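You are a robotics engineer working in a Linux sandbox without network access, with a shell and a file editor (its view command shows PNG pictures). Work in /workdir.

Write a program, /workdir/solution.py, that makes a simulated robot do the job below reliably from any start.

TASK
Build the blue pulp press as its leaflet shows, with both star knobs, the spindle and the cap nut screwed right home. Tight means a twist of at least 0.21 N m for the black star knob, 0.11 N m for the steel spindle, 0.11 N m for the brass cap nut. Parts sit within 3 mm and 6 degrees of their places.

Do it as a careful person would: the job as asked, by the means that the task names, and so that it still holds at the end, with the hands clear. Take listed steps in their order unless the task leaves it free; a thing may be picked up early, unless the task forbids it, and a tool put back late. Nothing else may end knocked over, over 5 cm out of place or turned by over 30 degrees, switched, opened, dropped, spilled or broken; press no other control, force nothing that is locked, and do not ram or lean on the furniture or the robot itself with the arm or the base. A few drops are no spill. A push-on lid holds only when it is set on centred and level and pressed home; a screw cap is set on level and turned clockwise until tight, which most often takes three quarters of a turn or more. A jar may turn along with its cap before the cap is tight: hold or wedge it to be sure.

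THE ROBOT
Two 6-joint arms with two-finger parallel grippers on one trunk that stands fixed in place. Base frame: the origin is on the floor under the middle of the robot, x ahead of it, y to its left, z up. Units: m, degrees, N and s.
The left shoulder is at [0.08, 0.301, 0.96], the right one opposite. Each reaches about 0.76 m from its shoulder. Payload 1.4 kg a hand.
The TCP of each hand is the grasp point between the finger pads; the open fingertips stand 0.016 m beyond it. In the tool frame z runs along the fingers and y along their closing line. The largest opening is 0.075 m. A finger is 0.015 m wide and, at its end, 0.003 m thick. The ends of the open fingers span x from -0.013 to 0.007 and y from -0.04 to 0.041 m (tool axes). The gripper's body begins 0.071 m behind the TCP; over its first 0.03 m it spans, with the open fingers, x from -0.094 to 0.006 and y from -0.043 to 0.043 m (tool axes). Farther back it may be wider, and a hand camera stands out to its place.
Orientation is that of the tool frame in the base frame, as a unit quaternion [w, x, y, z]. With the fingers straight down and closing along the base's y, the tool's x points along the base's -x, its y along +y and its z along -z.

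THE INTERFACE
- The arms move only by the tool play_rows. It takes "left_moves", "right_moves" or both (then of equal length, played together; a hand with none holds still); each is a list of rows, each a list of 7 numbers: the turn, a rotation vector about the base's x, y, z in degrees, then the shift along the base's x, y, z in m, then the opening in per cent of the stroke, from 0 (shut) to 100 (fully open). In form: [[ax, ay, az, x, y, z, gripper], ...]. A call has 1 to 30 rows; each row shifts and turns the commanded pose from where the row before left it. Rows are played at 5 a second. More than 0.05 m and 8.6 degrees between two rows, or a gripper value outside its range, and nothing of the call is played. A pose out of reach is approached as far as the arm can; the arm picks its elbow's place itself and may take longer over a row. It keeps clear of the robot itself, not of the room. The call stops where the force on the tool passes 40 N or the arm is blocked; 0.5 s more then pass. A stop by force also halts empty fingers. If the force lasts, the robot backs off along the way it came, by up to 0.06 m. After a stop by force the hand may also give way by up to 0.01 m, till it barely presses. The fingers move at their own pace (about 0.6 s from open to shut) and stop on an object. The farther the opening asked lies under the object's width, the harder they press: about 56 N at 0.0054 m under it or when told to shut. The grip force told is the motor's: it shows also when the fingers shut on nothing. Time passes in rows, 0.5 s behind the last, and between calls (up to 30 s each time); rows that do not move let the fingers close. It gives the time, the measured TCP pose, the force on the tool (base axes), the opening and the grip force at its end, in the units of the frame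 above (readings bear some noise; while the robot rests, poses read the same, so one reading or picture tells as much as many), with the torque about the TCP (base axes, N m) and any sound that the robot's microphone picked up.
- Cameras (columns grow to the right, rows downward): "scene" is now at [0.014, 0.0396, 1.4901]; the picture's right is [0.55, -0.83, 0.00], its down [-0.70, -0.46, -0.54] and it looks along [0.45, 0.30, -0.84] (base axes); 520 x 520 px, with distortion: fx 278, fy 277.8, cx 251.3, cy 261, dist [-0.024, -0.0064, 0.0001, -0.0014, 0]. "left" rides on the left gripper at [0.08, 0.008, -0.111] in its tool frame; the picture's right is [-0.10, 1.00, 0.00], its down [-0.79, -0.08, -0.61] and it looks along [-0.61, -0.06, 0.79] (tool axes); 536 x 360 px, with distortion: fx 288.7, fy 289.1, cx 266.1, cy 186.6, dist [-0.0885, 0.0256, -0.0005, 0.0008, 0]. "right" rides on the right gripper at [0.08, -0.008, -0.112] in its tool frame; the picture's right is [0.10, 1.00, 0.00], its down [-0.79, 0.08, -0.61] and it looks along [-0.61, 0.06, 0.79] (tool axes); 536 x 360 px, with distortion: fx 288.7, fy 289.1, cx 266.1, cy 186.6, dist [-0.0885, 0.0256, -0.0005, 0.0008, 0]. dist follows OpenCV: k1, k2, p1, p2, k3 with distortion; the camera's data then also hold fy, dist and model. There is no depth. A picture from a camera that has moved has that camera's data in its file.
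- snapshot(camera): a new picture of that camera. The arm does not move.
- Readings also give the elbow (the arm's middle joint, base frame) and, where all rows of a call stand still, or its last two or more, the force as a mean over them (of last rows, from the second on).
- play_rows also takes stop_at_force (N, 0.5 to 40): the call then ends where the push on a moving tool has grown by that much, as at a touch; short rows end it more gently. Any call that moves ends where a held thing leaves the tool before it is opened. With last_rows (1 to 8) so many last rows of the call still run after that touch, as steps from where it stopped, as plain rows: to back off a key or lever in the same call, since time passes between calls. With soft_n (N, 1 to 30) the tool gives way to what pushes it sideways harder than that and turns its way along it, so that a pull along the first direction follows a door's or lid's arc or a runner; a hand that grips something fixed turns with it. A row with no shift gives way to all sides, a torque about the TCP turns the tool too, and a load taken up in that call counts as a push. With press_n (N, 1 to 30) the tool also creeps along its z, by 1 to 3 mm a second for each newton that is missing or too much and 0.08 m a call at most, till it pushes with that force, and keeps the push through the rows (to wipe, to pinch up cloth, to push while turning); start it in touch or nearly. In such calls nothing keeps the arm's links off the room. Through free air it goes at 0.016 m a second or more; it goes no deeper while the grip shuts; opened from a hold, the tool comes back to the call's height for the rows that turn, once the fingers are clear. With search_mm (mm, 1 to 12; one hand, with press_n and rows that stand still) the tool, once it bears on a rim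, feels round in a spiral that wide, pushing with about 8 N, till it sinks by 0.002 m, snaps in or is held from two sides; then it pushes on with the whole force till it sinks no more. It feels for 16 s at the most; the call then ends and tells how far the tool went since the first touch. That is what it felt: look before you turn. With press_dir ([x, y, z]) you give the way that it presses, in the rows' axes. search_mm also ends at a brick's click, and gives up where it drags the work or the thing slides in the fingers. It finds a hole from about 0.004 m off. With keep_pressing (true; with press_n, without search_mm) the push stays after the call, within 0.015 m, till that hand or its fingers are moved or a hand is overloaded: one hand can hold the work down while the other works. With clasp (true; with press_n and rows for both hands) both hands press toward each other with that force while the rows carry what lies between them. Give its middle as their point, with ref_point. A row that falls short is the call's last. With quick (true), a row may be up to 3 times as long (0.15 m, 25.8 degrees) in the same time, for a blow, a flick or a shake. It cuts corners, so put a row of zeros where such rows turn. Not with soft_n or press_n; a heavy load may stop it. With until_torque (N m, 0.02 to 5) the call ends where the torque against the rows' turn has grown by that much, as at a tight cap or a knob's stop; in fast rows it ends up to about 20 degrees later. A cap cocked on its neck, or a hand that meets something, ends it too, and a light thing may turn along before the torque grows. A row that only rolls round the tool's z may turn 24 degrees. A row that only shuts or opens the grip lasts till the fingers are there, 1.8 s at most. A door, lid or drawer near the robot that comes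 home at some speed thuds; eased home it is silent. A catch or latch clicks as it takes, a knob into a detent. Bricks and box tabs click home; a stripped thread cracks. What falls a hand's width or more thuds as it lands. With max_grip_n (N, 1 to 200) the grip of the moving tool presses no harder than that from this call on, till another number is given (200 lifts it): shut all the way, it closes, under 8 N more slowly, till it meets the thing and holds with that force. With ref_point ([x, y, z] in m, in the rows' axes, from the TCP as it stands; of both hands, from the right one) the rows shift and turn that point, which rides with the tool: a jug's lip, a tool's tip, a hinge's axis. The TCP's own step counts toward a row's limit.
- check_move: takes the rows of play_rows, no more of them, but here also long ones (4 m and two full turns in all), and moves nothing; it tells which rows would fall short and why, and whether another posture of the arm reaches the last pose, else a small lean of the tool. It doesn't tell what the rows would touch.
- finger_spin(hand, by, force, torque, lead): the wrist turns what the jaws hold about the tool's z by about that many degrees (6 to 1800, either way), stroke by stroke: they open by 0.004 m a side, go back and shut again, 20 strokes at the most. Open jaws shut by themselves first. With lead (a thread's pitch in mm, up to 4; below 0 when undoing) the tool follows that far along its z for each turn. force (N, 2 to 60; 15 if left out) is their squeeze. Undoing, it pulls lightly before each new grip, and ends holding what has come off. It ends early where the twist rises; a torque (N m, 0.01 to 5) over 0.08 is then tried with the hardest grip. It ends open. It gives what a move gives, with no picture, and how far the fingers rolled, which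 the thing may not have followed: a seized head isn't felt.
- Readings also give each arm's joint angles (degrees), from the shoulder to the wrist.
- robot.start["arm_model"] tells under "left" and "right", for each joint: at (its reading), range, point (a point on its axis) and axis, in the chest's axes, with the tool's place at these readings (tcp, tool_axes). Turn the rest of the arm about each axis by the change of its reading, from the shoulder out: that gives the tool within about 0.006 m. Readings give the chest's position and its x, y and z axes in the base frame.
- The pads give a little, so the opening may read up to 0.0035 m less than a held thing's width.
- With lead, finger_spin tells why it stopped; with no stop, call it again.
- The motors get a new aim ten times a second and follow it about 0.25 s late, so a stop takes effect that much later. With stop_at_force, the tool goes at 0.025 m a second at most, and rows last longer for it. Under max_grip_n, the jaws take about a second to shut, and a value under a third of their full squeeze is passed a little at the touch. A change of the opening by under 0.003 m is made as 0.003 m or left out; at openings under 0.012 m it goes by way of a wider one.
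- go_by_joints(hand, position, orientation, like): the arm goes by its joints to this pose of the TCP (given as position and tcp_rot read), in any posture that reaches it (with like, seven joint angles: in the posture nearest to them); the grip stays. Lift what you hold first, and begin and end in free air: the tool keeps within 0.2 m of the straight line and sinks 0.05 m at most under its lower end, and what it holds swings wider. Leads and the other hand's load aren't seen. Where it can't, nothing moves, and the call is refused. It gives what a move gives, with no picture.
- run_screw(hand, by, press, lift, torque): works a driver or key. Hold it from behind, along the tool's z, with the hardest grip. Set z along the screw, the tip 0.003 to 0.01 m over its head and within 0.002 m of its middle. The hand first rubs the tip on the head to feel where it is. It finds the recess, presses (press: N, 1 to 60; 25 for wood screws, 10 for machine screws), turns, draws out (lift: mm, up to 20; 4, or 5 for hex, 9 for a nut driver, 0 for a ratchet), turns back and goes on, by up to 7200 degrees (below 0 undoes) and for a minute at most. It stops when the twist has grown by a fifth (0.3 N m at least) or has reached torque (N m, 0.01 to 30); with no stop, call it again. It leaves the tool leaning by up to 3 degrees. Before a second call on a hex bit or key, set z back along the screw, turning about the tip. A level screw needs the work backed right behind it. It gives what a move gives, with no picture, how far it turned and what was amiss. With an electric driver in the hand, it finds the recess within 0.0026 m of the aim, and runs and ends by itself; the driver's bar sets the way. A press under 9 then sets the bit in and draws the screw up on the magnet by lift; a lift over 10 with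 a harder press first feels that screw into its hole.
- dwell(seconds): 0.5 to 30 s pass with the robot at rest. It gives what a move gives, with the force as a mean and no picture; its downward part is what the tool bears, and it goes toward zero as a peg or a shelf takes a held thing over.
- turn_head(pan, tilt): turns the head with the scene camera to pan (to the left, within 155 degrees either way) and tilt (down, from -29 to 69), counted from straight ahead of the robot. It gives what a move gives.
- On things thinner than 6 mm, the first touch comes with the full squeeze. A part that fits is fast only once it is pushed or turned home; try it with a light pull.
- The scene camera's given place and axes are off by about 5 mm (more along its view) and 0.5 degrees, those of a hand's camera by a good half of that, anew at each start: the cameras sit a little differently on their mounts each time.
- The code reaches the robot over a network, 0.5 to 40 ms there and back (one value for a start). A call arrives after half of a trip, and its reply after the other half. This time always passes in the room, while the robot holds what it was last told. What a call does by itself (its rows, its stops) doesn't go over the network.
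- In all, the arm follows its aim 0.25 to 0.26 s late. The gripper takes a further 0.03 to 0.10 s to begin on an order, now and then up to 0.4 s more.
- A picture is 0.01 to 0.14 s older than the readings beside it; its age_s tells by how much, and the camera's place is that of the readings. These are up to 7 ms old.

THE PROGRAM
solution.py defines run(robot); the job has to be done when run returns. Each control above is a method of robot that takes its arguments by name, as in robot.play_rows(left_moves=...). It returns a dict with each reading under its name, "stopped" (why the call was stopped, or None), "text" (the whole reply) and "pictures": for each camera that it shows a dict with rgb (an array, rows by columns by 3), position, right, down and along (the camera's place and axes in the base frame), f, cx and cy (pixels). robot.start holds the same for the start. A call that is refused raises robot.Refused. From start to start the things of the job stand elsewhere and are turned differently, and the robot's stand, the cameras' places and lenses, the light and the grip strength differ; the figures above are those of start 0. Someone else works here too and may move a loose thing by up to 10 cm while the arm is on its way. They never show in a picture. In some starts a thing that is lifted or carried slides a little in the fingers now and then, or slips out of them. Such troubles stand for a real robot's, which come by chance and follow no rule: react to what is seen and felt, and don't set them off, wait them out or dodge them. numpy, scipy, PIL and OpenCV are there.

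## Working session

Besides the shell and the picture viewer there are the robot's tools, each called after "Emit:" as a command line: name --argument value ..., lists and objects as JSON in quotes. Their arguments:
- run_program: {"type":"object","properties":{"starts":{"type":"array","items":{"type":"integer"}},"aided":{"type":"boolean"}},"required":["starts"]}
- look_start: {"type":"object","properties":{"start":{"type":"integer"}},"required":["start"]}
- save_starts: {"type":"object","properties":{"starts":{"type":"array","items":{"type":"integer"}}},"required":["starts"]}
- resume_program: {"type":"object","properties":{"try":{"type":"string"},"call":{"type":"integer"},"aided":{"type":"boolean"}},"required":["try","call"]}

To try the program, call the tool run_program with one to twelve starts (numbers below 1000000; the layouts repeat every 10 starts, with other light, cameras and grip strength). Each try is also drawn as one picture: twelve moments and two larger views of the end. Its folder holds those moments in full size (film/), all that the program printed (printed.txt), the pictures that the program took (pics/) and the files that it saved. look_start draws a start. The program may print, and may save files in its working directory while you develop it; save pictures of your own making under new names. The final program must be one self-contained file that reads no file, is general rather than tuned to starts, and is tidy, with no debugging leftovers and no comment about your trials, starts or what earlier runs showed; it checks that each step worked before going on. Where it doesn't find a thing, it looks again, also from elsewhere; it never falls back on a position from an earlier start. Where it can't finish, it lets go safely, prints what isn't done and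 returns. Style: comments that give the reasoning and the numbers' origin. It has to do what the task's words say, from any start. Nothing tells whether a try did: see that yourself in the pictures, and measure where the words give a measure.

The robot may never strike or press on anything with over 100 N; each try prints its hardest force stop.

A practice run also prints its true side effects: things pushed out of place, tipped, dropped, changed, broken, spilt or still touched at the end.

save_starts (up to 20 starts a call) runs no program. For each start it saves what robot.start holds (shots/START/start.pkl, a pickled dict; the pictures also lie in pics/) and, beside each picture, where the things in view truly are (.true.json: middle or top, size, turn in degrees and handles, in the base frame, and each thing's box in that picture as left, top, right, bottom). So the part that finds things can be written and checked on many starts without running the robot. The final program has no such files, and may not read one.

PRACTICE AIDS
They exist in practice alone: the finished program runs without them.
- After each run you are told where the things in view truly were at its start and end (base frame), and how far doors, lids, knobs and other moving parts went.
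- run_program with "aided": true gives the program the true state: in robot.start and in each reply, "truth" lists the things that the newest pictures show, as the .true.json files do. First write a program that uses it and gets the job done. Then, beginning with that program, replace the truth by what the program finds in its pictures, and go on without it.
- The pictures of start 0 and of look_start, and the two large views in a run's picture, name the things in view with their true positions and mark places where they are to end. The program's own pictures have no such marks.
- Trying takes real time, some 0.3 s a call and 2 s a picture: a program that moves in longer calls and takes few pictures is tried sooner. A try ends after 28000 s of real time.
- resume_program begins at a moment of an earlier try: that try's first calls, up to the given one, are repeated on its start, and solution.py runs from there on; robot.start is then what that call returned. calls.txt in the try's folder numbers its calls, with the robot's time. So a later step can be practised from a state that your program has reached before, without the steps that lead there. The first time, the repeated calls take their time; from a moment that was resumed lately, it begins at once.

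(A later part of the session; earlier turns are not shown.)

Emit:
run_program --starts '[50,51,52,53,54,55,56,57,58,59]' --aided true

```text
start 50: the program ran to its end; ended at 3102 s after 1524 calls; force stops 0; side effects: none; picture: runs/024_start50/film.png
truly, at the start (base frame, m): steel juice dish middle [0.208, 0.415, 0.751], turned -49.0 degrees; white drain disc middle [0.268, 0.284, 0.747], turned -45.0 degrees; steel press basket middle [0.422, 0.522, 0.77], turned -129.0 degrees; wooden ram middle [0.294, 0.58, 0.77], turned 126.0 degrees; steel pillar middle [0.435, 0.216, 0.78], turned 61.0 degrees; steel pillar middle [0.475, 0.473, 0.78], turned -34.0 degrees; blue yoke middle [0.39, 0.174, 0.751], turned 125.0 degrees; red hand wheel middle [0.521, 0.064, 0.752], turned -29.0 degrees; black star knob middle [0.639, 0.194, 0.75], turned 64.0 degrees; black star knob middle [0.547, 0.185, 0.75], turned -79.0 degrees; steel spindle middle [0.571, 0.36, 0.755], turned 88.0 degrees; brass cap nut middle [0.647, 0.305, 0.75], turned 17.0 degrees; blue press base middle [0.389, 0.361, 0.828], turned -45.0 degrees; wooden parts holder middle [0.52, 0.265, 0.763], turned -45.0 degrees; yellow bottle middle [0.102, 0.611, 0.78], turned -44.0 degrees; pink bottle middle [0.153, 0.662, 0.78], turned -30.0 degrees
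truly, at the end (base frame, m): white drip cup middle [0.351, 0.324, 0.768], turned 43.0 degrees; steel juice dish middle [0.399, 0.372, 0.803], turned -48.0 degrees; steel press basket middle [0.409, 0.38, 0.826], turned -145.0 degrees; wooden ram middle [0.408, 0.38, 0.84], turned 103.0 degrees; steel pillar middle [0.463, 0.328, 0.842], turned 59.0 degrees; steel pillar middle [0.357, 0.435, 0.842], turned 4.0 degrees; blue yoke middle [0.41, 0.382, 0.893], turned 135.0 degrees; red hand wheel middle [0.41, 0.381, 0.936], turned 10.0 degrees; black star knob middle [0.463, 0.329, 0.91], turned 18.0 degrees; black star knob middle [0.357, 0.435, 0.91], turned -122.0 degrees; steel spindle middle [0.41, 0.382, 0.915], turned 149.0 degrees; brass cap nut middle [0.41, 0.382, 0.958], turned 69.0 degrees; blue press base middle [0.389, 0.361, 0.828], turned -45.0 degrees
The cup won't go in; trying again
The cup is not where it was; trying again
The left arm stopped in row 6 (left hand): the held thing left the tool; the commanded pose is now the measured one; trying again
The spindle is not where it was; trying again
The spindle is not where it was; trying again
The spindle is not where it was; trying again
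The spindle is not where it was; trying again
The spindle is not where it was; trying again
The spindle is not where it was; trying again
The fingers missed the nut; trying again
The press is built.

start 51: the program ran to its end; ended at 2104 s after 1010 calls; force stops 0; side effects: none; picture: runs/024_start51/film.png
truly, at the start (base frame, m): white drip cup middle [0.524, 0.176, 0.756], turned -126.0 degrees; steel juice dish middle [0.348, 0.139, 0.751], turned -38.0 degrees; white drain disc middle [0.341, -0.029, 0.747], turned -80.0 degrees; steel press basket middle [0.488, 0.05, 0.77], turned -118.0 degrees; wooden ram middle [0.61, 0.119, 0.77], turned 91.0 degrees; steel pillar middle [0.632, -0.111, 0.78], turned 50.0 degrees; steel pillar middle [0.669, -0.431, 0.78], turned -2.0 degrees; blue yoke middle [0.32, -0.203, 0.751], turned 100.0 degrees; red hand wheel middle [0.376, -0.469, 0.752], turned -169.0 degrees; black star knob middle [0.388, -0.346, 0.75], turned -22.0 degrees; black star knob middle [0.617, -0.459, 0.75], turned -128.0 degrees; steel spindle middle [0.615, -0.276, 0.755], turned 53.0 degrees; brass cap nut middle [0.52, -0.344, 0.75], turned -54.0 degrees; wooden parts holder middle [0.511, -0.273, 0.763], turned -91.0 degrees; blue press base middle [0.481, -0.12, 0.828], turned -90.0 degrees; orange bottle middle [0.382, 0.26, 0.78], turned -103.0 degrees
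truly, at the end (base frame, m): white drip cup middle [0.429, -0.12, 0.768], turned -164.0 degrees; steel juice dish middle [0.495, -0.12, 0.803], turned -90.0 degrees; steel press basket middle [0.508, -0.119, 0.826], turned -71.0 degrees; wooden ram middle [0.509, -0.12, 0.84], turned 48.0 degrees; steel pillar middle [0.509, -0.045, 0.842], turned 13.0 degrees; steel pillar middle [0.509, -0.195, 0.842], turned -1.0 degrees; blue yoke middle [0.51, -0.12, 0.893], turned 91.0 degrees; red hand wheel middle [0.376, -0.469, 0.752], turned -169.0 degrees; black star knob middle [0.509, -0.045, 0.91], turned 83.0 degrees; black star knob middle [0.617, -0.459, 0.75], turned -128.0 degrees; steel spindle middle [0.615, -0.276, 0.755], turned 53.0 degrees; brass cap nut middle [0.52, -0.344, 0.75], turned -54.0 degrees; green bottle middle [0.346, 0.324, 0.78], turned -110.0 degrees; orange bottle middle [0.382, 0.26, 0.78], turned -103.0 degrees; purple bottle middle [0.418, 0.324, 0.78], turned -96.0 degrees; yellow bottle middle [0.454, 0.26, 0.78], turned -89.0 degrees
The right arm was hindered; trying again
The fingers don't get round the knob; trying again
The knob is nowhere to be seen; trying again
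The knob is nowhere to be seen; trying again
The knob is nowhere to be seen; trying again
The knob is nowhere to be seen; trying again
The knob is not where it was; trying again
The knob is not where it was; trying again
The fingers missed the knob; trying again
The fingers missed the knob; trying again
The knob is nowhere to be seen; trying again
The knob is nowhere to be seen; trying again
Not done: knob, knob, spindle, wheel, nut

start 52: the program ran to its end; ended at 2278 s after 1043 calls; force stops 0; side effects: none; picture: runs/024_start52/film.png
truly, at the start (base frame, m): white drip cup middle [0.532, 0.23, 0.756], turned 104.0 degrees; steel juice dish middle [0.408, 0.15, 0.751], turned -176.0 degrees; white drain disc middle [0.369, -0.002, 0.747], turned 88.0 degrees; steel press basket middle [0.513, 0.135, 0.77], turned -82.0 degrees; wooden ram middle [0.627, 0.131, 0.77], turned 153.0 degrees; steel pillar middle [0.614, -0.318, 0.78], turned -168.0 degrees; blue yoke middle [0.395, -0.187, 0.751], turned -83.0 degrees; red hand wheel middle [0.423, -0.383, 0.752], turned 37.0 degrees; black star knob middle [0.476, -0.293, 0.75], turned 96.0 degrees; black star knob middle [0.537, -0.294, 0.75], turned -72.0 degrees; steel spindle middle [0.74, -0.087, 0.754], turned 140.0 degrees; brass cap nut middle [0.61, -0.364, 0.75], turned 51.0 degrees; green bottle middle [0.396, 0.374, 0.78], turned -110.0 degrees; orange bottle middle [0.432, 0.31, 0.78], turned -103.0 degrees; purple bottle middle [0.468, 0.374, 0.78], turned -96.0 degrees; brown carton right bottom flap middle [0.418, 0.5, 0.744], turned to -0.0 degrees (shut 90.0, open 0.0)
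truly, at the end (base frame, m): white drip cup middle [0.477, -0.07, 0.768], turned 73.0 degrees; steel juice dish middle [0.546, -0.07, 0.803], turned -89.0 degrees; steel press basket middle [0.561, -0.07, 0.826], turned -131.0 degrees; wooden ram middle [0.56, -0.07, 0.84], turned 149.0 degrees; steel pillar middle [0.56, -0.146, 0.842], turned 63.0 degrees; steel pillar middle [0.56, 0.004, 0.842], turned -112.0 degrees; blue yoke middle [0.56, -0.07, 0.893], turned -90.0 degrees; red hand wheel middle [0.423, -0.383, 0.752], turned 37.0 degrees; black star knob middle [0.56, 0.005, 0.918], turned 155.0 degrees; black star knob middle [0.537, -0.294, 0.75], turned -72.0 degrees; steel spindle middle [0.71, -0.04, 0.755], turned -55.0 degrees; brass cap nut middle [0.61, -0.364, 0.75], turned 51.0 degrees; green bottle middle [0.396, 0.374, 0.78], turned -110.0 degrees; orange bottle middle [0.432, 0.31, 0.78], turned -103.0 degrees; purple bottle middle [0.468, 0.374, 0.78], turned -96.0 degrees
truly, parts that move: brown carton right bottom flap turns from 90 (shut) to 0 (open) degrees: -0 at the start, -0 to -0 on the way, -0 at the end
The dish is not where it was; trying again
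The fingers don't get round the knob; trying again
The knob is nowhere to be seen; trying again
The knob is nowhere to be seen; trying again
The knob is nowhere to be seen; trying again
The knob is nowhere to be seen; trying again
The knob is nowhere to be seen; trying again
The knob is nowhere to be seen; trying again
The knob is nowhere to be seen; trying again
The knob is nowhere to be seen; trying again
The knob is nowhere to be seen; trying again
The knob is nowhere to be seen; trying again
The knob is nowhere to be seen; trying again
Not done: knob, knob, spindle, wheel, nut

start 53: the program ran to its end; ended at 2837 s after 1502 calls; force stops 1, the hardest at 40 N; side effects: none; picture: runs/024_start53/film.png
truly, at the start (base frame, m): white drip cup middle [0.509, 0.188, 0.756], turned -80.0 degrees; steel juice dish middle [0.394, 0.116, 0.751], turned -161.0 degrees; white drain disc middle [0.34, -0.103, 0.747], turned -6.0 degrees; steel press basket middle [0.524, 0.086, 0.77], turned -90.0 degrees; wooden ram middle [0.626, 0.243, 0.77], turned -139.0 degrees; steel pillar middle [0.349, -0.176, 0.78], turned -95.0 degrees; steel pillar middle [0.61, -0.304, 0.78], turned 170.0 degrees; blue yoke middle [0.353, -0.386, 0.751], turned -87.0 degrees; red hand wheel middle [0.661, -0.38, 0.752], turned -15.0 degrees; black star knob middle [0.412, -0.342, 0.75], turned -84.0 degrees; black star knob middle [0.497, -0.388, 0.75], turned -163.0 degrees; steel spindle middle [0.522, -0.238, 0.762], turned 27.0 degrees; brass cap nut middle [0.48, -0.458, 0.75], turned -127.0 degrees; green bottle middle [0.346, 0.374, 0.78], turned -110.0 degrees; orange bottle middle [0.382, 0.31, 0.78], turned -103.0 degrees; purple bottle middle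 [0.418, 0.374, 0.78], turned -96.0 degrees
truly, at the end (base frame, m): white drip cup middle [0.433, -0.069, 0.768], turned -82.0 degrees; steel juice dish middle [0.5, -0.071, 0.803], turned -92.0 degrees; steel press basket middle [0.515, -0.071, 0.826], turned -23.0 degrees; wooden ram middle [0.514, -0.071, 0.84], turned 152.0 degrees; steel pillar middle [0.517, 0.003, 0.842], turned -47.0 degrees; steel pillar middle [0.511, -0.147, 0.842], turned -162.0 degrees; blue yoke middle [0.515, -0.072, 0.893], turned 87.0 degrees; red hand wheel middle [0.515, -0.072, 0.936], turned 16.0 degrees; black star knob middle [0.518, 0.003, 0.91], turned 6.0 degrees; black star knob middle [0.511, -0.147, 0.91], turned -65.0 degrees; steel spindle middle [0.515, -0.072, 0.915], turned 127.0 degrees; brass cap nut middle [0.515, -0.072, 0.958], turned -20.0 degrees; green bottle middle [0.346, 0.374, 0.78], turned -110.0 degrees; orange bottle middle [0.382, 0.31, 0.78], turned -103.0 degrees; purple bottle middle [0.418, 0.374, 0.78], turned -96.0 degrees; yellow bottle middle [0.454, 0.31, 0.78], turned -89.0 degrees
The left arm stopped in row 21 (left hand): the force on the tool passed its limit at 40 n (the readings are from after the stop); the commanded pose is now the measured one; trying again
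The press is built.

start 54: the program ran to its end; ended at 2600 s after 1298 calls; force stops 0; side effects: none; picture: runs/024_start54/film.png
truly, at the start (base frame, m): white drip cup middle [0.674, 0.211, 0.756], turned 176.0 degrees; steel juice dish middle [0.354, 0.253, 0.751], turned -7.0 degrees; white drain disc middle [0.393, 0.135, 0.747], turned -108.0 degrees; steel press basket middle [0.499, 0.167, 0.77], turned -115.0 degrees; wooden ram middle [0.623, 0.124, 0.77], turned -59.0 degrees; steel pillar middle [0.375, -0.267, 0.78], turned -172.0 degrees; steel pillar middle [0.54, -0.283, 0.78], turned 89.0 degrees; blue yoke middle [0.353, -0.122, 0.751], turned -93.0 degrees; red hand wheel middle [0.378, -0.354, 0.752], turned 112.0 degrees; black star knob middle [0.467, -0.241, 0.75], turned -179.0 degrees; black star knob middle [0.573, -0.385, 0.75], turned -144.0 degrees; steel spindle middle [0.628, -0.234, 0.755], turned 86.0 degrees; brass cap nut middle [0.634, -0.331, 0.75], turned -14.0 degrees; green bottle middle [0.346, 0.424, 0.78], turned -110.0 degrees; orange bottle middle [0.382, 0.36, 0.78], turned -103.0 degrees; purple bottle middle [0.418, 0.424, 0.78], turned -96.0 degrees
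truly, at the end (base frame, m): white drip cup middle [0.428, -0.02, 0.768], turned -153.0 degrees; steel juice dish middle [0.495, -0.02, 0.803], turned -90.0 degrees; steel press basket middle [0.509, -0.021, 0.826], turned -78.0 degrees; wooden ram middle [0.51, -0.021, 0.84], turned -83.0 degrees; steel pillar middle [0.509, 0.055, 0.842], turned -163.0 degrees; steel pillar middle [0.509, -0.095, 0.842], turned 157.0 degrees; blue yoke middle [0.51, -0.021, 0.893], turned -91.0 degrees; red hand wheel middle [0.51, -0.021, 0.936], turned -165.0 degrees; black star knob middle [0.51, 0.055, 0.91], turned 149.0 degrees; black star knob middle [0.51, -0.095, 0.91], turned -53.0 degrees; steel spindle middle [0.51, -0.021, 0.915], turned 87.0 degrees; brass cap nut middle [0.51, -0.021, 0.958], turned 47.0 degrees; orange bottle middle [0.382, 0.36, 0.78], turned -103.0 degrees; green bottle middle [0.346, 0.424, 0.78], turned -110.0 degrees; purple bottle middle [0.418, 0.424, 0.78], turned -96.0 degrees
The wheel sits askew; trying again
The right arm was hindered; trying again
The press is built.

start 55: the program ran to its end; ended at 2860 s after 1416 calls; force stops 0; side effects: none; picture: runs/024_start55/film.png
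truly, at the start (base frame, m): white drip cup middle [0.451, 0.283, 0.756], turned 4.0 degrees; steel juice dish middle [0.402, 0.171, 0.751], turned 62.0 degrees; white drain disc middle [0.33, 0.027, 0.747], turned -89.0 degrees; steel press basket middle [0.582, 0.152, 0.77], turned -3.0 degrees; wooden ram middle [0.608, 0.273, 0.77], turned -44.0 degrees; steel pillar middle [0.402, -0.148, 0.78], turned -43.0 degrees; steel pillar middle [0.627, -0.054, 0.78], turned -95.0 degrees; blue yoke middle [0.335, -0.122, 0.751], turned -83.0 degrees; red hand wheel middle [0.369, -0.343, 0.752], turned -61.0 degrees; black star knob middle [0.458, -0.258, 0.75], turned 3.0 degrees; black star knob middle [0.53, -0.29, 0.75], turned 30.0 degrees; steel spindle middle [0.63, -0.213, 0.755], turned -85.0 degrees; brass cap nut middle [0.538, -0.375, 0.75], turned 37.0 degrees; wooden parts holder middle [0.505, -0.18, 0.763], turned -90.0 degrees; blue press base middle [0.481, -0.02, 0.828], turned -90.0 degrees; orange bottle middle [0.382, 0.36, 0.78], turned -103.0 degrees
truly, at the end (base frame, m): white drip cup middle [0.428, -0.019, 0.768], turned -17.0 degrees; steel juice dish middle [0.495, -0.02, 0.803], turned -91.0 degrees; steel press basket middle [0.509, -0.021, 0.826], turned 36.0 degrees; wooden ram middle [0.51, -0.021, 0.84], turned -106.0 degrees; steel pillar middle [0.509, -0.095, 0.842], turned 2.0 degrees; steel pillar middle [0.51, 0.055, 0.842], turned -96.0 degrees; blue yoke middle [0.51, -0.02, 0.893], turned -90.0 degrees; red hand wheel middle [0.51, -0.021, 0.936], turned 40.0 degrees; black star knob middle [0.51, 0.055, 0.91], turned 50.0 degrees; black star knob middle [0.51, -0.095, 0.91], turned 100.0 degrees; steel spindle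 middle [0.51, -0.02, 0.915], turned -99.0 degrees; brass cap nut middle [0.51, -0.02, 0.958], turned 130.0 degrees; green bottle middle [0.346, 0.424, 0.78], turned -110.0 degrees; orange bottle middle [0.382, 0.36, 0.78], turned -103.0 degrees; purple bottle middle [0.418, 0.424, 0.78], turned -96.0 degrees; yellow bottle middle [0.454, 0.36, 0.78], turned -89.0 degrees
The dish is not where it was; trying again
The dish won't go in; trying again
The spindle is not where it was; trying again
The press is built.

start 56: the program ran to its end; ended at 2567 s after 1315 calls; force stops 0; side effects: none; picture: runs/024_start56/film.png
truly, at the start (base frame, m): white drip cup middle [0.401, 0.273, 0.756], turned -165.0 degrees; steel juice dish middle [0.397, 0.395, 0.751], turned 168.0 degrees; white drain disc middle [0.327, 0.187, 0.747], turned -89.0 degrees; steel press basket middle [0.511, 0.287, 0.77], turned -93.0 degrees; wooden ram middle [0.535, 0.427, 0.77], turned -176.0 degrees; steel pillar middle [0.647, 0.128, 0.78], turned -80.0 degrees; steel pillar middle [0.346, -0.144, 0.78], turned -25.0 degrees; blue yoke middle [0.346, 0.008, 0.751], turned -92.0 degrees; red hand wheel middle [0.6, -0.221, 0.752], turned -80.0 degrees; black star knob middle [0.403, -0.233, 0.75], turned 136.0 degrees; black star knob middle [0.566, -0.134, 0.75], turned -120.0 degrees; steel spindle middle [0.635, -0.06, 0.755], turned 172.0 degrees; brass cap nut middle [0.642, -0.129, 0.75], turned 169.0 degrees; blue press base middle [0.481, 0.13, 0.828], turned -90.0 degrees; wooden parts holder middle [0.463, -0.041, 0.763], turned -81.0 degrees; orange bottle middle [0.382, 0.51, 0.78], turned -103.0 degrees
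truly, at the end (base frame, m): white drip cup middle [0.428, 0.13, 0.768], turned -103.0 degrees; steel juice dish middle [0.495, 0.13, 0.803], turned -88.0 degrees; steel press basket middle [0.509, 0.131, 0.826], turned -104.0 degrees; wooden ram middle [0.509, 0.131, 0.84], turned 128.0 degrees; steel pillar middle [0.51, 0.205, 0.842], turned -65.0 degrees; steel pillar middle [0.509, 0.055, 0.842], turned 35.0 degrees; blue yoke middle [0.51, 0.131, 0.893], turned -90.0 degrees; red hand wheel middle [0.509, 0.13, 0.936], turned -73.0 degrees; black star knob middle [0.51, 0.055, 0.91], turned 104.0 degrees; black star knob middle [0.51, 0.205, 0.91], turned -148.0 degrees; steel spindle middle [0.51, 0.131, 0.915], turned -130.0 degrees; brass cap nut middle [0.51, 0.131, 0.958], turned -117.0 degrees
The left arm was hindered; trying again
The fingers don't get round the knob; trying again
The press is built.

start 57: the program ran to its end; ended at 2489 s after 1202 calls; force stops 0; side effects: none; picture: runs/024_start57/film.png
truly, at the start (base frame, m): white drip cup middle [0.656, 0.257, 0.756], turned 130.0 degrees; steel juice dish middle [0.338, 0.242, 0.751], turned -132.0 degrees; white drain disc middle [0.345, 0.086, 0.747], turned -115.0 degrees; steel press basket middle [0.476, 0.185, 0.77], turned -167.0 degrees; wooden ram middle [0.512, 0.308, 0.77], turned 81.0 degrees; steel pillar middle [0.503, -0.17, 0.78], turned 39.0 degrees; steel pillar middle [0.597, 0.052, 0.78], turned -100.0 degrees; blue yoke middle [0.329, -0.063, 0.751], turned -91.0 degrees; red hand wheel middle [0.364, -0.28, 0.752], turned -97.0 degrees; black star knob middle [0.468, -0.343, 0.75], turned -132.0 degrees; black star knob middle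 [0.488, -0.278, 0.75], turned -18.0 degrees; steel spindle middle [0.608, -0.123, 0.755], turned -104.0 degrees; brass cap nut middle [0.485, -0.216, 0.75], turned 117.0 degrees; blue press base middle [0.481, 0.03, 0.828], turned -90.0 degrees; orange bottle middle [0.382, 0.41, 0.78], turned -103.0 degrees; yellow bottle middle [0.454, 0.41, 0.78], turned -89.0 degrees
truly, at the end (base frame, m): white drip cup middle [0.429, 0.03, 0.768], turned 132.0 degrees; steel juice dish middle [0.495, 0.031, 0.803], turned -91.0 degrees; steel press basket middle [0.508, 0.03, 0.826], turned -154.0 degrees; wooden ram middle [0.507, 0.031, 0.84], turned 49.0 degrees; steel pillar middle [0.509, -0.045, 0.842], turned 97.0 degrees; steel pillar middle [0.511, 0.105, 0.842], turned -77.0 degrees; blue yoke middle [0.51, 0.029, 0.893], turned -90.0 degrees; red hand wheel middle [0.511, 0.029, 0.936], turned -18.0 degrees; black star knob middle [0.51, -0.045, 0.91], turned -36.0 degrees; black star knob middle [0.51, 0.105, 0.91], turned 64.0 degrees; steel spindle middle [0.51, 0.029, 0.915], turned -1.0 degrees; brass cap nut middle [0.51, 0.029, 0.958], turned -180.0 degrees; orange bottle middle [0.382, 0.41, 0.78], turned -103.0 degrees; green bottle middle [0.346, 0.474, 0.78], turned -110.0 degrees; yellow bottle middle [0.454, 0.41, 0.78], turned -89.0 degrees; purple bottle middle [0.418, 0.474, 0.78], turned -96.0 degrees
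The left arm was hindered; trying again
The press is built.

start 58: the program ran to its end; ended at 1901 s after 934 calls; force stops 0; side effects: none; picture: runs/024_start58/film.png
truly, at the start (base frame, m): white drip cup middle [0.582, 0.022, 0.756], turned 13.0 degrees; steel juice dish middle [0.399, 0.115, 0.751], turned 80.0 degrees; white drain disc middle [0.388, 0.001, 0.747], turned -82.0 degrees; steel press basket middle [0.538, 0.128, 0.77], turned 45.0 degrees; wooden ram middle [0.691, 0.187, 0.77], turned -34.0 degrees; steel pillar middle [0.418, -0.176, 0.78], turned -103.0 degrees; steel pillar middle [0.355, -0.125, 0.78], turned 2.0 degrees; blue yoke middle [0.358, -0.315, 0.751], turned 83.0 degrees; red hand wheel middle [0.464, -0.47, 0.752], turned -127.0 degrees; black star knob middle [0.483, -0.368, 0.75], turned -20.0 degrees; black star knob middle [0.447, -0.289, 0.75], turned 84.0 degrees; steel spindle middle [0.661, -0.271, 0.755], turned -5.0 degrees; green bottle middle [0.396, 0.324, 0.78], turned -110.0 degrees; brown carton back bottom flap middle [0.414, 0.48, 0.751], turned to 0.0 degrees (shut 90.0, open 0.0); purple bottle middle [0.468, 0.324, 0.78], turned -96.0 degrees; orange bottle middle [0.432, 0.26, 0.78], turned -103.0 degrees
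truly, at the end (base frame, m): white drip cup middle [0.478, -0.119, 0.768], turned 16.0 degrees; steel juice dish middle [0.546, -0.12, 0.803], turned -90.0 degrees; steel press basket middle [0.56, -0.12, 0.826], turned -7.0 degrees; wooden ram middle [0.56, -0.121, 0.84], turned -79.0 degrees; steel pillar middle [0.559, -0.195, 0.842], turned -51.0 degrees; steel pillar middle [0.561, -0.045, 0.842], turned 39.0 degrees; blue yoke middle [0.56, -0.12, 0.893], turned 90.0 degrees; red hand wheel middle [0.464, -0.47, 0.752], turned -127.0 degrees; black star knob middle [0.483, -0.368, 0.75], turned -20.0 degrees; black star knob middle [0.56, -0.045, 0.918], turned -152.0 degrees; steel spindle middle [0.55, -0.417, 0.755], turned -179.0 degrees; brass cap nut middle [0.62, -0.405, 0.75], turned -128.0 degrees; green bottle middle [0.396, 0.324, 0.78], turned -110.0 degrees; orange bottle middle [0.432, 0.26, 0.78], turned -103.0 degrees; purple bottle middle [0.47, 0.325, 0.78], turned -96.0 degrees
truly, parts that move: brown carton back bottom flap turns from 90 (shut) to 0 (open) degrees: 0 at the start, 0 to 0 on the way, 0 at the end
The fingers don't get round the knob; trying again
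The knob is nowhere to be seen; trying again
The knob is nowhere to be seen; trying again
The knob is nowhere to be seen; trying again
The knob is not where it was; trying again
The knob is nowhere to be seen; trying again
The knob is not where it was; trying again
The knob is nowhere to be seen; trying again
The knob is nowhere to be seen; trying again
The knob is nowhere to be seen; trying again
The knob is not where it was; trying again
The knob is nowhere to be seen; trying again
Not done: knob, knob, spindle, wheel, nut

start 59: the program ran to its end; ended at 2553 s after 1235 calls; force stops 0; side effects: none; picture: runs/024_start59/film.png
truly, at the start (base frame, m): white drip cup middle [0.505, 0.437, 0.756], turned -136.0 degrees; steel juice dish middle [0.265, 0.357, 0.751], turned -67.0 degrees; white drain disc middle [0.307, 0.243, 0.747], turned -42.0 degrees; steel press basket middle [0.378, 0.435, 0.77], turned -45.0 degrees; wooden ram middle [0.34, 0.568, 0.77], turned -36.0 degrees; steel pillar middle [0.444, 0.048, 0.78], turned 75.0 degrees; steel pillar middle [0.328, 0.172, 0.78], turned -39.0 degrees; blue yoke middle [0.443, 0.13, 0.751], turned -41.0 degrees; red hand wheel middle [0.783, 0.227, 0.752], turned -94.0 degrees; black star knob middle [0.688, 0.064, 0.75], turned 40.0 degrees; black star knob middle [0.658, 0.298, 0.75], turned -43.0 degrees; steel spindle middle [0.551, 0.193, 0.754], turned -105.0 degrees; brass cap nut middle [0.617, 0.108, 0.75], turned -79.0 degrees; blue press base middle [0.46, 0.29, 0.828], turned -45.0 degrees; purple bottle middle [0.102, 0.56, 0.78], turned -51.0 degrees; green bottle middle [0.051, 0.509, 0.78], turned -65.0 degrees
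truly, at the end (base frame, m): white drip cup middle [0.423, 0.254, 0.768], turned -123.0 degrees; steel juice dish middle [0.47, 0.301, 0.803], turned -46.0 degrees; steel press basket middle [0.479, 0.311, 0.826], turned -53.0 degrees; wooden ram middle [0.479, 0.312, 0.84], turned -58.0 degrees; steel pillar middle [0.533, 0.258, 0.842], turned 120.0 degrees; steel pillar middle [0.428, 0.364, 0.842], turned -9.0 degrees; blue yoke middle [0.481, 0.311, 0.893], turned -46.0 degrees; red hand wheel middle [0.785, 0.25, 0.752], turned -96.0 degrees; black star knob middle [0.534, 0.258, 0.91], turned -4.0 degrees; black star knob middle [0.428, 0.364, 0.91], turned -58.0 degrees; steel spindle middle [0.481, 0.311, 0.915], turned 146.0 degrees; brass cap nut middle [0.617, 0.108, 0.75], turned -79.0 degrees; orange bottle middle [0.122, 0.489, 0.78], turned -58.0 degrees; yellow bottle middle [0.173, 0.54, 0.78], turned -44.0 degrees
The left arm was hindered; trying again
The wheel is not where it was; trying again
The cup is not where it was; trying again
The left arm was hindered; trying again
The fingers don't get round the spindle; trying again
No hand gets at the wheel; trying again
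No hand gets at the wheel; trying again
No hand gets at the wheel; trying again
No hand gets at the wheel; trying again
No hand gets at the wheel; trying again
No hand gets at the wheel; trying again
No hand gets at the wheel; trying again
No hand gets at the wheel; trying again
No hand gets at the wheel; trying again
No hand gets at the wheel; trying again
No hand gets at the wheel; trying again
No hand gets at the wheel; trying again
Not done: wheel, nut
```

```bash
cd /workdir; ls; wc -l src/*.py dev/*.py; ls runs | tail -12
```

```text
F.pkl
G.pkl
a1.py
a2.py
a3.py
a4.py
a5.py
a6.py
a7.py
a8.py
a9.py
b1.py
b2.py
b3.py
b4.py
b5.py
build.py
c1.py
c2.py
c3.py
c4.py
c5.py
c6.py
cams.pkl
cams2.pkl
cl.py
d1.py
d2.py
d3.py
d4.py
d5.py
d6.py
d7.py
d8.py
d9.py
dev
ds
dsu.py
e.py
e1.py
e2.py
e3.py
e4.py
e5.py
e6.py
e7.py
e8.py
e9.py
ed.py
exp
h1.py
kin.py
lay.py
lay2.py
lay3.py
lays.pkl
lint.py
m1.py
m2.py
m3.py
m4.py
m5.py
m6.py
m7.py
m8.py
m9.py
mk_lay.py
mock.py
off.py
old
p1.py
p2.py
p3.py
pics
plot.py
r1.py
resume.txt
rk.py
rk2.py
rk3.py
rk4.py
rk5.py
rk6.py
runs
s1.py
s2.py
s3.py
s4.py
s5.py
s6.py
s7.py
s8.py
sh.py
sh2.py
sheet.py
shots
sl.py
solution.py
sp.pkl
sp2.pkl
spd.py
src
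start0
util.py
v.py
v2.py
v3.py
v4.py
v5.py
   344 src/10_shapes.py
    88 src/20_parts.py
   149 src/30_kinematics.py
   175 src/40_vision.py
   226 src/45_search.py
   235 src/50_arm.py
   171 src/60_room.py
   365 src/70_survey.py
   243 src/75_planning.py
   303 src/80_handling.py
    81 src/85_screwing.py
   169 src/90_run.py
     4 dev/cfg.py
   102 dev/log.py
    52 dev/t_go.py
    41 dev/t_knob.py
    26 dev/t_settle.py
    19 dev/t_survey.py
    41 dev/t_sync.py
  2834 total
023_start46
023_start49
024_start50
024_start51
024_start52
024_start53
024_start54
024_start55
024_start56
024_start57
024_start58
024_start59
```

```bash
cd /workdir; cat src/80_handling.py
```

```text
# ------------------------------------------------------------------- taking and setting down

FAIR = np.array([2.5, 2.5, 3, 1.2 * MM, 1.2 * MM, 3 * MM])      # near enough for open fingers
SPUN = dict(knob=10, dish=3, yoke=1)    # degrees by which a part's turn may be misjudged


def height(thing, seat):
    return carried(inverse(seat.T), thing.T[:3, 3])[2]


def slack(part):
    """How well a part is lined up before it goes in. The yoke's eyes are 75 mm from its
    middle, so that 0.4 degrees of turn use up half of their play."""
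    twist = {0: 8, 1: 2, 2: 0.4}[part.turns]
    return np.array([2, 2, twist, 0.45 * part.play * MM, 0.45 * part.play * MM, 2.5 * MM])


class Handling(Planner):

    def press(self):
        return [t for t in self.things if self.base in t.chain()]

    def eye_on(self, arm, thing, reach):
        """Finds, in a new picture, where a thing and its neighbours are from the hand."""
        view, lying = self.look(arm), thing.name == "spindle" and not thing.parent
        near = [t for t in self.things if norm(t.T[:3, 3] - thing.T[:3, 3]) < 0.2 + t.shape.radius
                and (t.parent or t.name not in ("leaflet", "spindle"))]
        hunt([view], near if lying else self.press() if thing.parent else [thing], self.things, arm.hand,
             twist_grid(*[(sliding(axis, 1.5), reach) for axis in view.camera.T[:3, :2].T]))
        freedom = {t: spread((0, 0, 1), (2, 2, 0)) for t in near if t not in self.press()}
        freedom[arm.hand] = spread(0.4, 3)
        freedom[thing] = spread((0, 0, 5), (0.15, 0.15, 2) if thing.parent else (3, 3, 0))
        if thing.name in SPUN:
            hunt([view], [thing], self.things, thing,
                 twist_grid((turning(thing.T[:3, 2], SPUN[thing.name] / 2), 7)))
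        found = fit([view], near, self.things, freedom, (6, 6, 4, 4, 3, 2, 2))[0]
        arm.believe()
        if lying:
            merit, seen = self.match_spindle([view], spot_under(thing, self.table), 4 + 2 * reach, thing.T[:3, 2])
            self.note("lying", view, [seen], merit, gap(thing.T, seen.T))
            there = merit > 4 and seen.T[:3, 2] @ thing.T[:3, 2] > 0.9
            thing.T = seen.T if there else thing.T
        else:
            self.note("eye", view, [t for t in near if t is not thing] + [thing], found[thing])
            there = found[thing] > (0.25 if thing.parent else 0.3)
        if not there:
            raise Lost(thing, f"the {thing.name} is not where it was")

    def surround(self, arm, thing, grasp, spin, spare):
        """Brings the open fingers down round a thing, along the plane of their pads."""
        tool = lambda rise: raised(thing.T @ grasp.tool(spin), rise)
        clear = max(top(thing) - carried(tool(0), PINCH)[2] + 0.018, 0.02)   # tips over its top
        self.park(self.other(arm))
        arm.asked = grasp.gape(spare)
        rises = np.arange(clear + 0.03, 0.019, -0.01)
        hovers = arm.joints(np.array([tool(rise) for rise in rises]))
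        room = self.clearance(arm, hovers, finger_balls(arm.asked), [thing]) / MM
        margin = np.minimum(np.minimum(arm.leeway(hovers), room / 2), 3)
        highest = np.minimum.accumulate(margin[::-1])[::-1].round().argmax()
        clear = min(clear, rises[highest])
        self.travel(arm, hovers[highest])
        self.eye_on(arm, thing, 6)
        arm.move(arm.line(tool(clear)), 0.5)
        self.eye_on(arm, thing, 2)
        arm.trim(tool(clear), FAIR * [1, 1, 1, 1.5, 1.5, 2], PINCH, 5)
        arm.move(arm.line(tool(2 * MM)), 0.25)
        if arm.trim(tool(0.5 * MM), np.r_[FAIR[:5], 1.2 * MM], PINCH, 6) > 4:
            raise Lost(thing, f"the fingers don't get round the {thing.name}")

    def rake(self, thing, arm, hook, end):
        """Draws a part nearer with the shut fingertips. They may be aimed up to 6 mm under the
        table, so as to slide on it for sure; at full stretch the soft arm makes 1 N of that."""
        tool = lambda T, rise: shift(*thing.T[:3, 3] + rise * UP) @ T
        clear, tip = top(thing) - self.table + 0.016, TIP[:3, 3]
        pull = ((end - hook) @ TIP)[:3, 3] * [1, 1, 0]
        self.park(self.other(arm))
        self.draw_back()
        arm.grip(0)
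        arm.play([], 3)
        self.travel(arm, arm.joints(tool(hook, clear)))
        for reach in (6, 2):
            self.eye_on(arm, thing, reach)
            arm.trim(tool(hook, clear), FAIR, tip, 5)
        arm.move(arm.line(tool(hook, 0.014)), 0.2)
        arm.trim(tool(hook, 0.014), FAIR, tip, 4)
        arm.sink(carried(arm.hand.T, tip)[2] - carried(tool(hook, 0), tip)[2], tip)
        self.note("hooked", gap(arm.hand.T @ TIP, tool(hook, 0) @ TIP))
        stroke = nudged(tool(hook, 0) @ TIP, np.outer(np.linspace(0.1, 1, 10), gap(hook @ TIP, end @ TIP)))
        arm.move(arm.joints(stroke @ inverse(TIP)), 0.2, free=False)
        self.note("raked", gap(arm.hand.T @ TIP, tool(end, 0) @ TIP))
        arm.move(arm.line(shift(*-pull / 12) @ arm.hand.T), 0.2, free=False)
        thing.T = shift(*pull) @ thing.T
        arm.rise(clear + 0.02)
        self.find_again(thing)

    def take(self, thing, carry):
        arm, grasp = carry.arm, carry.grasp
        self.surround(arm, thing, grasp, carry.spin, 0.018)
        arm.grip(0, PARTS[thing.name].squeeze)
        self.note("grip", gap(thing.T @ grasp.tool(carry.spin), arm.hand.T), arm.opening)
        if abs(arm.opening - (grasp.width - MM)) > 4 * MM:
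            raise Lost(thing, f"the fingers missed the {thing.name}")
        rise = 0.05 if thing.parent is None else PARTS[thing.name].entry * MM + 0.03
        thing.attach(arm.hand)
        arm.held, arm.gripped = thing, arm.opening
        # The pads have centred it and set it square to themselves.
        planned, y = inverse(grasp.tool(carry.spin)), np.array([0, 1, 0])
        pivot = shift(*carried(inverse(planned), PINCH))
        off, axis = gap(planned @ pivot, thing.local @ pivot), planned[:3, 2] * (1 - y)
        off = np.r_[off[:3] * y + (off[:3] @ axis) * axis, off[3:] * (1 - y)]
        thing.local = nudged(planned @ pivot, off) @ inverse(pivot)
        arm.rise(rise, 0.4)
        self.check_hold(arm)

    def slip(self, arm, mm, degrees):
        """The freedom of a part between the pads: it may slide along them and swing about
        the closing line."""
        thing, (x, y, z) = arm.held, arm.hand.T[:3, :3].T
        pinch = carried(arm.hand.T, PINCH) - thing.T[:3, 3]
        return np.array([sliding(x, mm), sliding(z, mm), turning(y, degrees, pinch),
                         sliding(y, 1 if thing.name == "knob" else 0.4), turning(x, 0.3, pinch),
                         turning(z, 0.3, pinch),
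                         turning(thing.T[:3, 2], SPUN.get(thing.name, 0))]).T

    def check_hold(self, arm):
        """Measures how the part lies in the fingers; it may have slid or turned there. The
        farther a fit strays from what was known, the more edges it has to gain."""
        thing, view = arm.held, self.look(arm)
        if arm.opening < arm.gripped / 2:
            raise Mishap(f"the {thing.name} has slipped out")
        A, known, fits = self.slip(arm, 1, 1.5).T, thing.local, []
        for reach, handicap in ((0, 0), (3, 0.03), (9, 0.12)):
            thing.local = known
            if reach and thing.name in SPUN:
                hunt([view], [thing], [thing], thing, twist_grid(
                    (A[6] / 2, {"yoke": 30}.get(thing.name, 7)), (2 * A[0], 2)))
            if reach:
                hunt([view], [thing], [thing], thing, twist_grid(*[(a, reach) for a in A[:3]]))
            found = fit([view], [thing], [thing], {thing: self.slip(arm, 1.5, 2)}, (6, 4, 4, 3, 2, 2))[0]
            fits.append((found[thing] - handicap, thing.local))
        found, thing.local = max(fits, key=lambda option: option[0])
        self.note("hold", view, thing, [f for f, _ in fits], gap(known, thing.local))
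        if found < 0.23:
            raise Mishap(f"the {thing.name} is not seen in the hand")

    def post_watcher(self, arm, point):
        """A hand's camera looks along its fingers and can't tell depth; so the other hand
        watches from the side, and from a new place each time. Returns the arms with a view."""
        watcher, thing = self.other(arm), arm.held
        watcher.asked = WIDEST
        Q, cameras = self.vantages(watcher, point, 0.15, 0.36, 30000)
        eyes, own = cameras[:, :3, 3], carried(arm.hand.T, arm.mount[:3, 3]) - point
        skin = carried(thing.T, thing.shape.skin)
        P = np.r_[skin[::1 + len(skin) // 20], point + Tube.ring(0.02, 0)[0][::6]]
        hands, balls = self.in_the_way(watcher)
        known = [t for t in self.things if t is not thing] + [hands[1 + self.arms.index(arm)]]
        merit = self.share_in_view(watcher, cameras, P) ** 2 / norm(eyes - point)
        merit *= 0.1 + np.abs(np.sin(np.radians(bearing(eyes - point) - bearing(own))))
        merit *= np.minimum(norm(eyes - carried(watcher.hand.T, watcher.mount[:3, 3])), 0.12)
        best = np.argsort(-merit)[:60]
        merit = [merit[k] * in_sight(P, eyes[k], known, balls).mean() ** 2 for k in best]
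        for k in best[np.argsort(merit)[::-1][:3]]:
            if self.travel(watcher, Q[k], insist=False):
                return [arm, watcher]
        return [arm]

    def sight_press(self, arms, thing, freedom, reach):
        """Fits the hands and one part against the press, in new pictures. Returns the shares
        of the edges found of the press and of that part."""
        views = [self.look(arm) for arm in arms]
        press = [t for t in self.press() if t is not thing]
        for view in views if reach else ():
            hunt([view], press, self.things, view.camera.parent, twist_grid(
                *[(sliding(axis, 1.2), reach) for axis in view.camera.T[:3, :2].T]))
        free = {arm.hand: spread(0.4, 3) if reach else spread(0.2, 1.5) for arm in arms}
        free.update({t: spread((0, 0, 0.3), (0.3, 0.3, 0.3)) for t in press if t is not self.base})
        free[thing] = freedom
        found, in_view, _ = fit(views, press + [thing], self.things, free, (6, 6, 4, 4, 3, 3, 2, 2))
        if thing is arms[0].held and len(arms) > 1:
            # Along the holder's line of sight the fit may have caught on the wrong edges.
            first, hand = {frame: frame.local for frame in free}, arms[0].hand
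            depth = unit((thing.T[:3, 3] - views[0].eye) * [1, 1, 0])
            hunt(views[1:], [thing], self.things, hand, twist_grid(
                (sliding(depth, 0.6), 12), (sliding(UP, 0.8), 4), (turning(hand.T[:3, 1], 1), 3)))
            second = fit(views, press + [thing], self.things, free, (4, 4, 3, 3, 2, 2))
            if second[0][thing] > found[thing]:
                found, in_view, _ = second
            else:
                for frame, local in first.items():
                    frame.local = local
        for arm in arms:
            arm.believe()
        of_press = np.average([found[t] for t in press], weights=[in_view[t] for t in press])
        self.note("sight", views, press + [thing], (of_press, found[thing]))
        return of_press, found[thing]

    def sight_hold(self, arms, reach=0):
        thing = arms[0].held
        of_press, of_part = self.sight_press(arms, thing, self.slip(arms[0], 1.5, 2), reach)
        if of_press < 0.35:
            raise Lost(self.base, "the press is not where it was")
        if of_part < 0.35:
            self.check_hold(arms[0])

    def placing(self, carry, place):
        """The tool's pose that has the held part so high over a place, as it now lies in the
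        fingers."""
        thing, turns = carry.arm.held, PARTS[carry.arm.held.name].turns
        turned = bearing((carry.grasp.tool(carry.spin_there) @ thing.local)[:3, 0])
        turned -= wrapped(turned, 360 / turns) if turns else 0
        return lambda rise: shift(z=rise) @ place.T @ turn("z", turned) @ inverse(thing.local)

    def set_down(self, carry):
        """Puts the held part on the table, aiming 5 mm under it to be sure of the touch."""
        arm, tool = carry.arm, self.placing(carry, Frame(carry.stop))
        self.travel(arm, arm.joints(tool(0.04)))
        arm.move(arm.line(tool(0.008)), 0.3)
        arm.trim(tool(0.008), FAIR * [1, 1, 3, 3, 3, 1], PINCH, 4)
        arm.sink(0.013, PINCH)
        thing = self.release(arm, None, 0.04)
        thing.T = carry.stop @ turn("z", bearing((inverse(carry.stop) @ thing.T)[:3, 0]))

    def enter(self, arm, tool, seat):
        """Lines the held part up over its place and lowers it till its host guides it.
        Returns the arms that have a view of it."""
        thing = arm.held
        part, hover = PARTS[thing.name], 4 * MM
        entry, free = part.entry * MM, (part.entry - part.thread) * MM

        def poised():
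            q = arm.joints(shift(*aside) @ tool(entry))
            return arm.pose(arm.sunk(q, -hover, thing.local[:3, 3]))

        # Should the pictures mislead, later tries are made farther, nearer and to the sides.
        for tried, (far, left) in enumerate([(0, 0), (0, 0), (1, 0), (0, 0), (-1, 0), (0, 1),
                                             (0, -1), (2, 0), (-2, 0)]):
            if tried % 2 == 0:
                self.check_hold(arm)
            if tried in (0, 3):
                arms = self.post_watcher(arm, carried(seat.T, [0, 0, entry]))
                self.sight_hold(arms, 6)
            heading = turn("z", bearing(arm.hand.T[:3, 2]))
            aside = carried(heading, [far, left, 0]) * part.play * MM
            for _ in range(3):
                if norm(gap(arm.hand.T, poised())[3:]) > 4 * MM:
                    arm.move([arm.joints(poised())], 0.15)
                arm.trim(poised(), slack(part), thing.local[:3, 3])
                self.sight_hold(arms)
                miss = gap(thing.T, poised() @ thing.local)
                self.note("miss", miss)
                if np.abs(miss / slack(part)).max() < 1.4:
                    break
            over = height(thing, seat) - entry
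            arm.sink(over + min(free + MM, 7 * MM), thing.local[:3, 3])
            depth = entry - height(thing, seat)
            self.note("depth", depth, gap(thing.T, seat.T))
            if depth > min(free - 1.5 * MM, 3.5 * MM):
                return arms
            arm.move([arm.sunk(arm.q, -hover - depth - 2 * MM, thing.local[:3, 3])], 0.15, free=False)
        raise Mishap(f"the {thing.name} won't go in")

    def insert(self, carry, seat):
        arm, thing = carry.arm, carry.arm.held
        part, tool = PARTS[thing.name], self.placing(carry, seat)
        entry, rest = part.entry * MM, part.thread * MM
        self.travel(arm, arm.joints(tool(entry + 0.03)))
        arm.move(arm.line(tool(entry + 0.014)), 0.3)
        arms = self.enter(arm, tool, seat)
        if height(thing, seat) > rest + 4 * MM:
            arm.move(arm.line(tool(rest + 2 * MM)), 0.2, free=False)
        # Its guide leaves it some play, and the plays of a stack add up: so centre it.
        centred = tool(height(thing, seat))
        arm.trim(centred, FAIR * [1, 1, 1, 0.7, 0.7, 1], thing.local[:3, 3], 4)
        arm.sink(max(height(thing, seat) - rest, 0) + 2 * MM, thing.local[:3, 3])
        self.note("seat", gap(thing.T, seat.T))
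        self.release(arm, self.base, np.clip(entry + 0.03, 0.04, 0.07))
        self.check_seat(arms, thing, seat, rest)

    def check_seat(self, arms, thing, seat, rise):
        """Makes sure that a part sits `rise` over its seat, with a margin on what the task allows."""
        spin = bearing((inverse(seat.T) @ thing.T)[:3, 0])
        thing.T = seat.T @ shift(z=rise) @ turn("z", spin)
        found = self.sight_press(arms, thing, spread((1.5, 1.5, 3), (1.5, 1.5, 2)), 2)[1]
        off, turns = gap(seat.T @ shift(z=rise), thing.T), PARTS[thing.name].turns
        spin = bearing((inverse(seat.T) @ thing.T)[:3, 0])
        self.note("set", thing.name, off[3:] * 1e3, lean(thing.T), spin, found)
        if found < 0.3:
            raise Lost(thing, f"the {thing.name} is not seen in its place")
        if (norm(off[3:5]) > 2.3 * MM or abs(off[5]) > (2 + 3 * (rise > 0)) * MM or lean(thing.T) > 4
                or turns and abs(wrapped(spin, 360 / turns)) > 4.5):
            raise Mishap(f"the {thing.name} sits askew")
        thing.T = seat.T @ shift(*inverse(seat.T)[:3, :3] @ off[3:] * [1, 1, rise > 0]) @ shift(z=rise) @ turn("z", spin)

    def release(self, arm, parent, rise):
        thing = arm.held
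        arm.relax()
        arm.grip(arm.opening + 0.01)
        arm.held = None
        thing.attach(parent)
        arm.rise(rise)
        return thing
```

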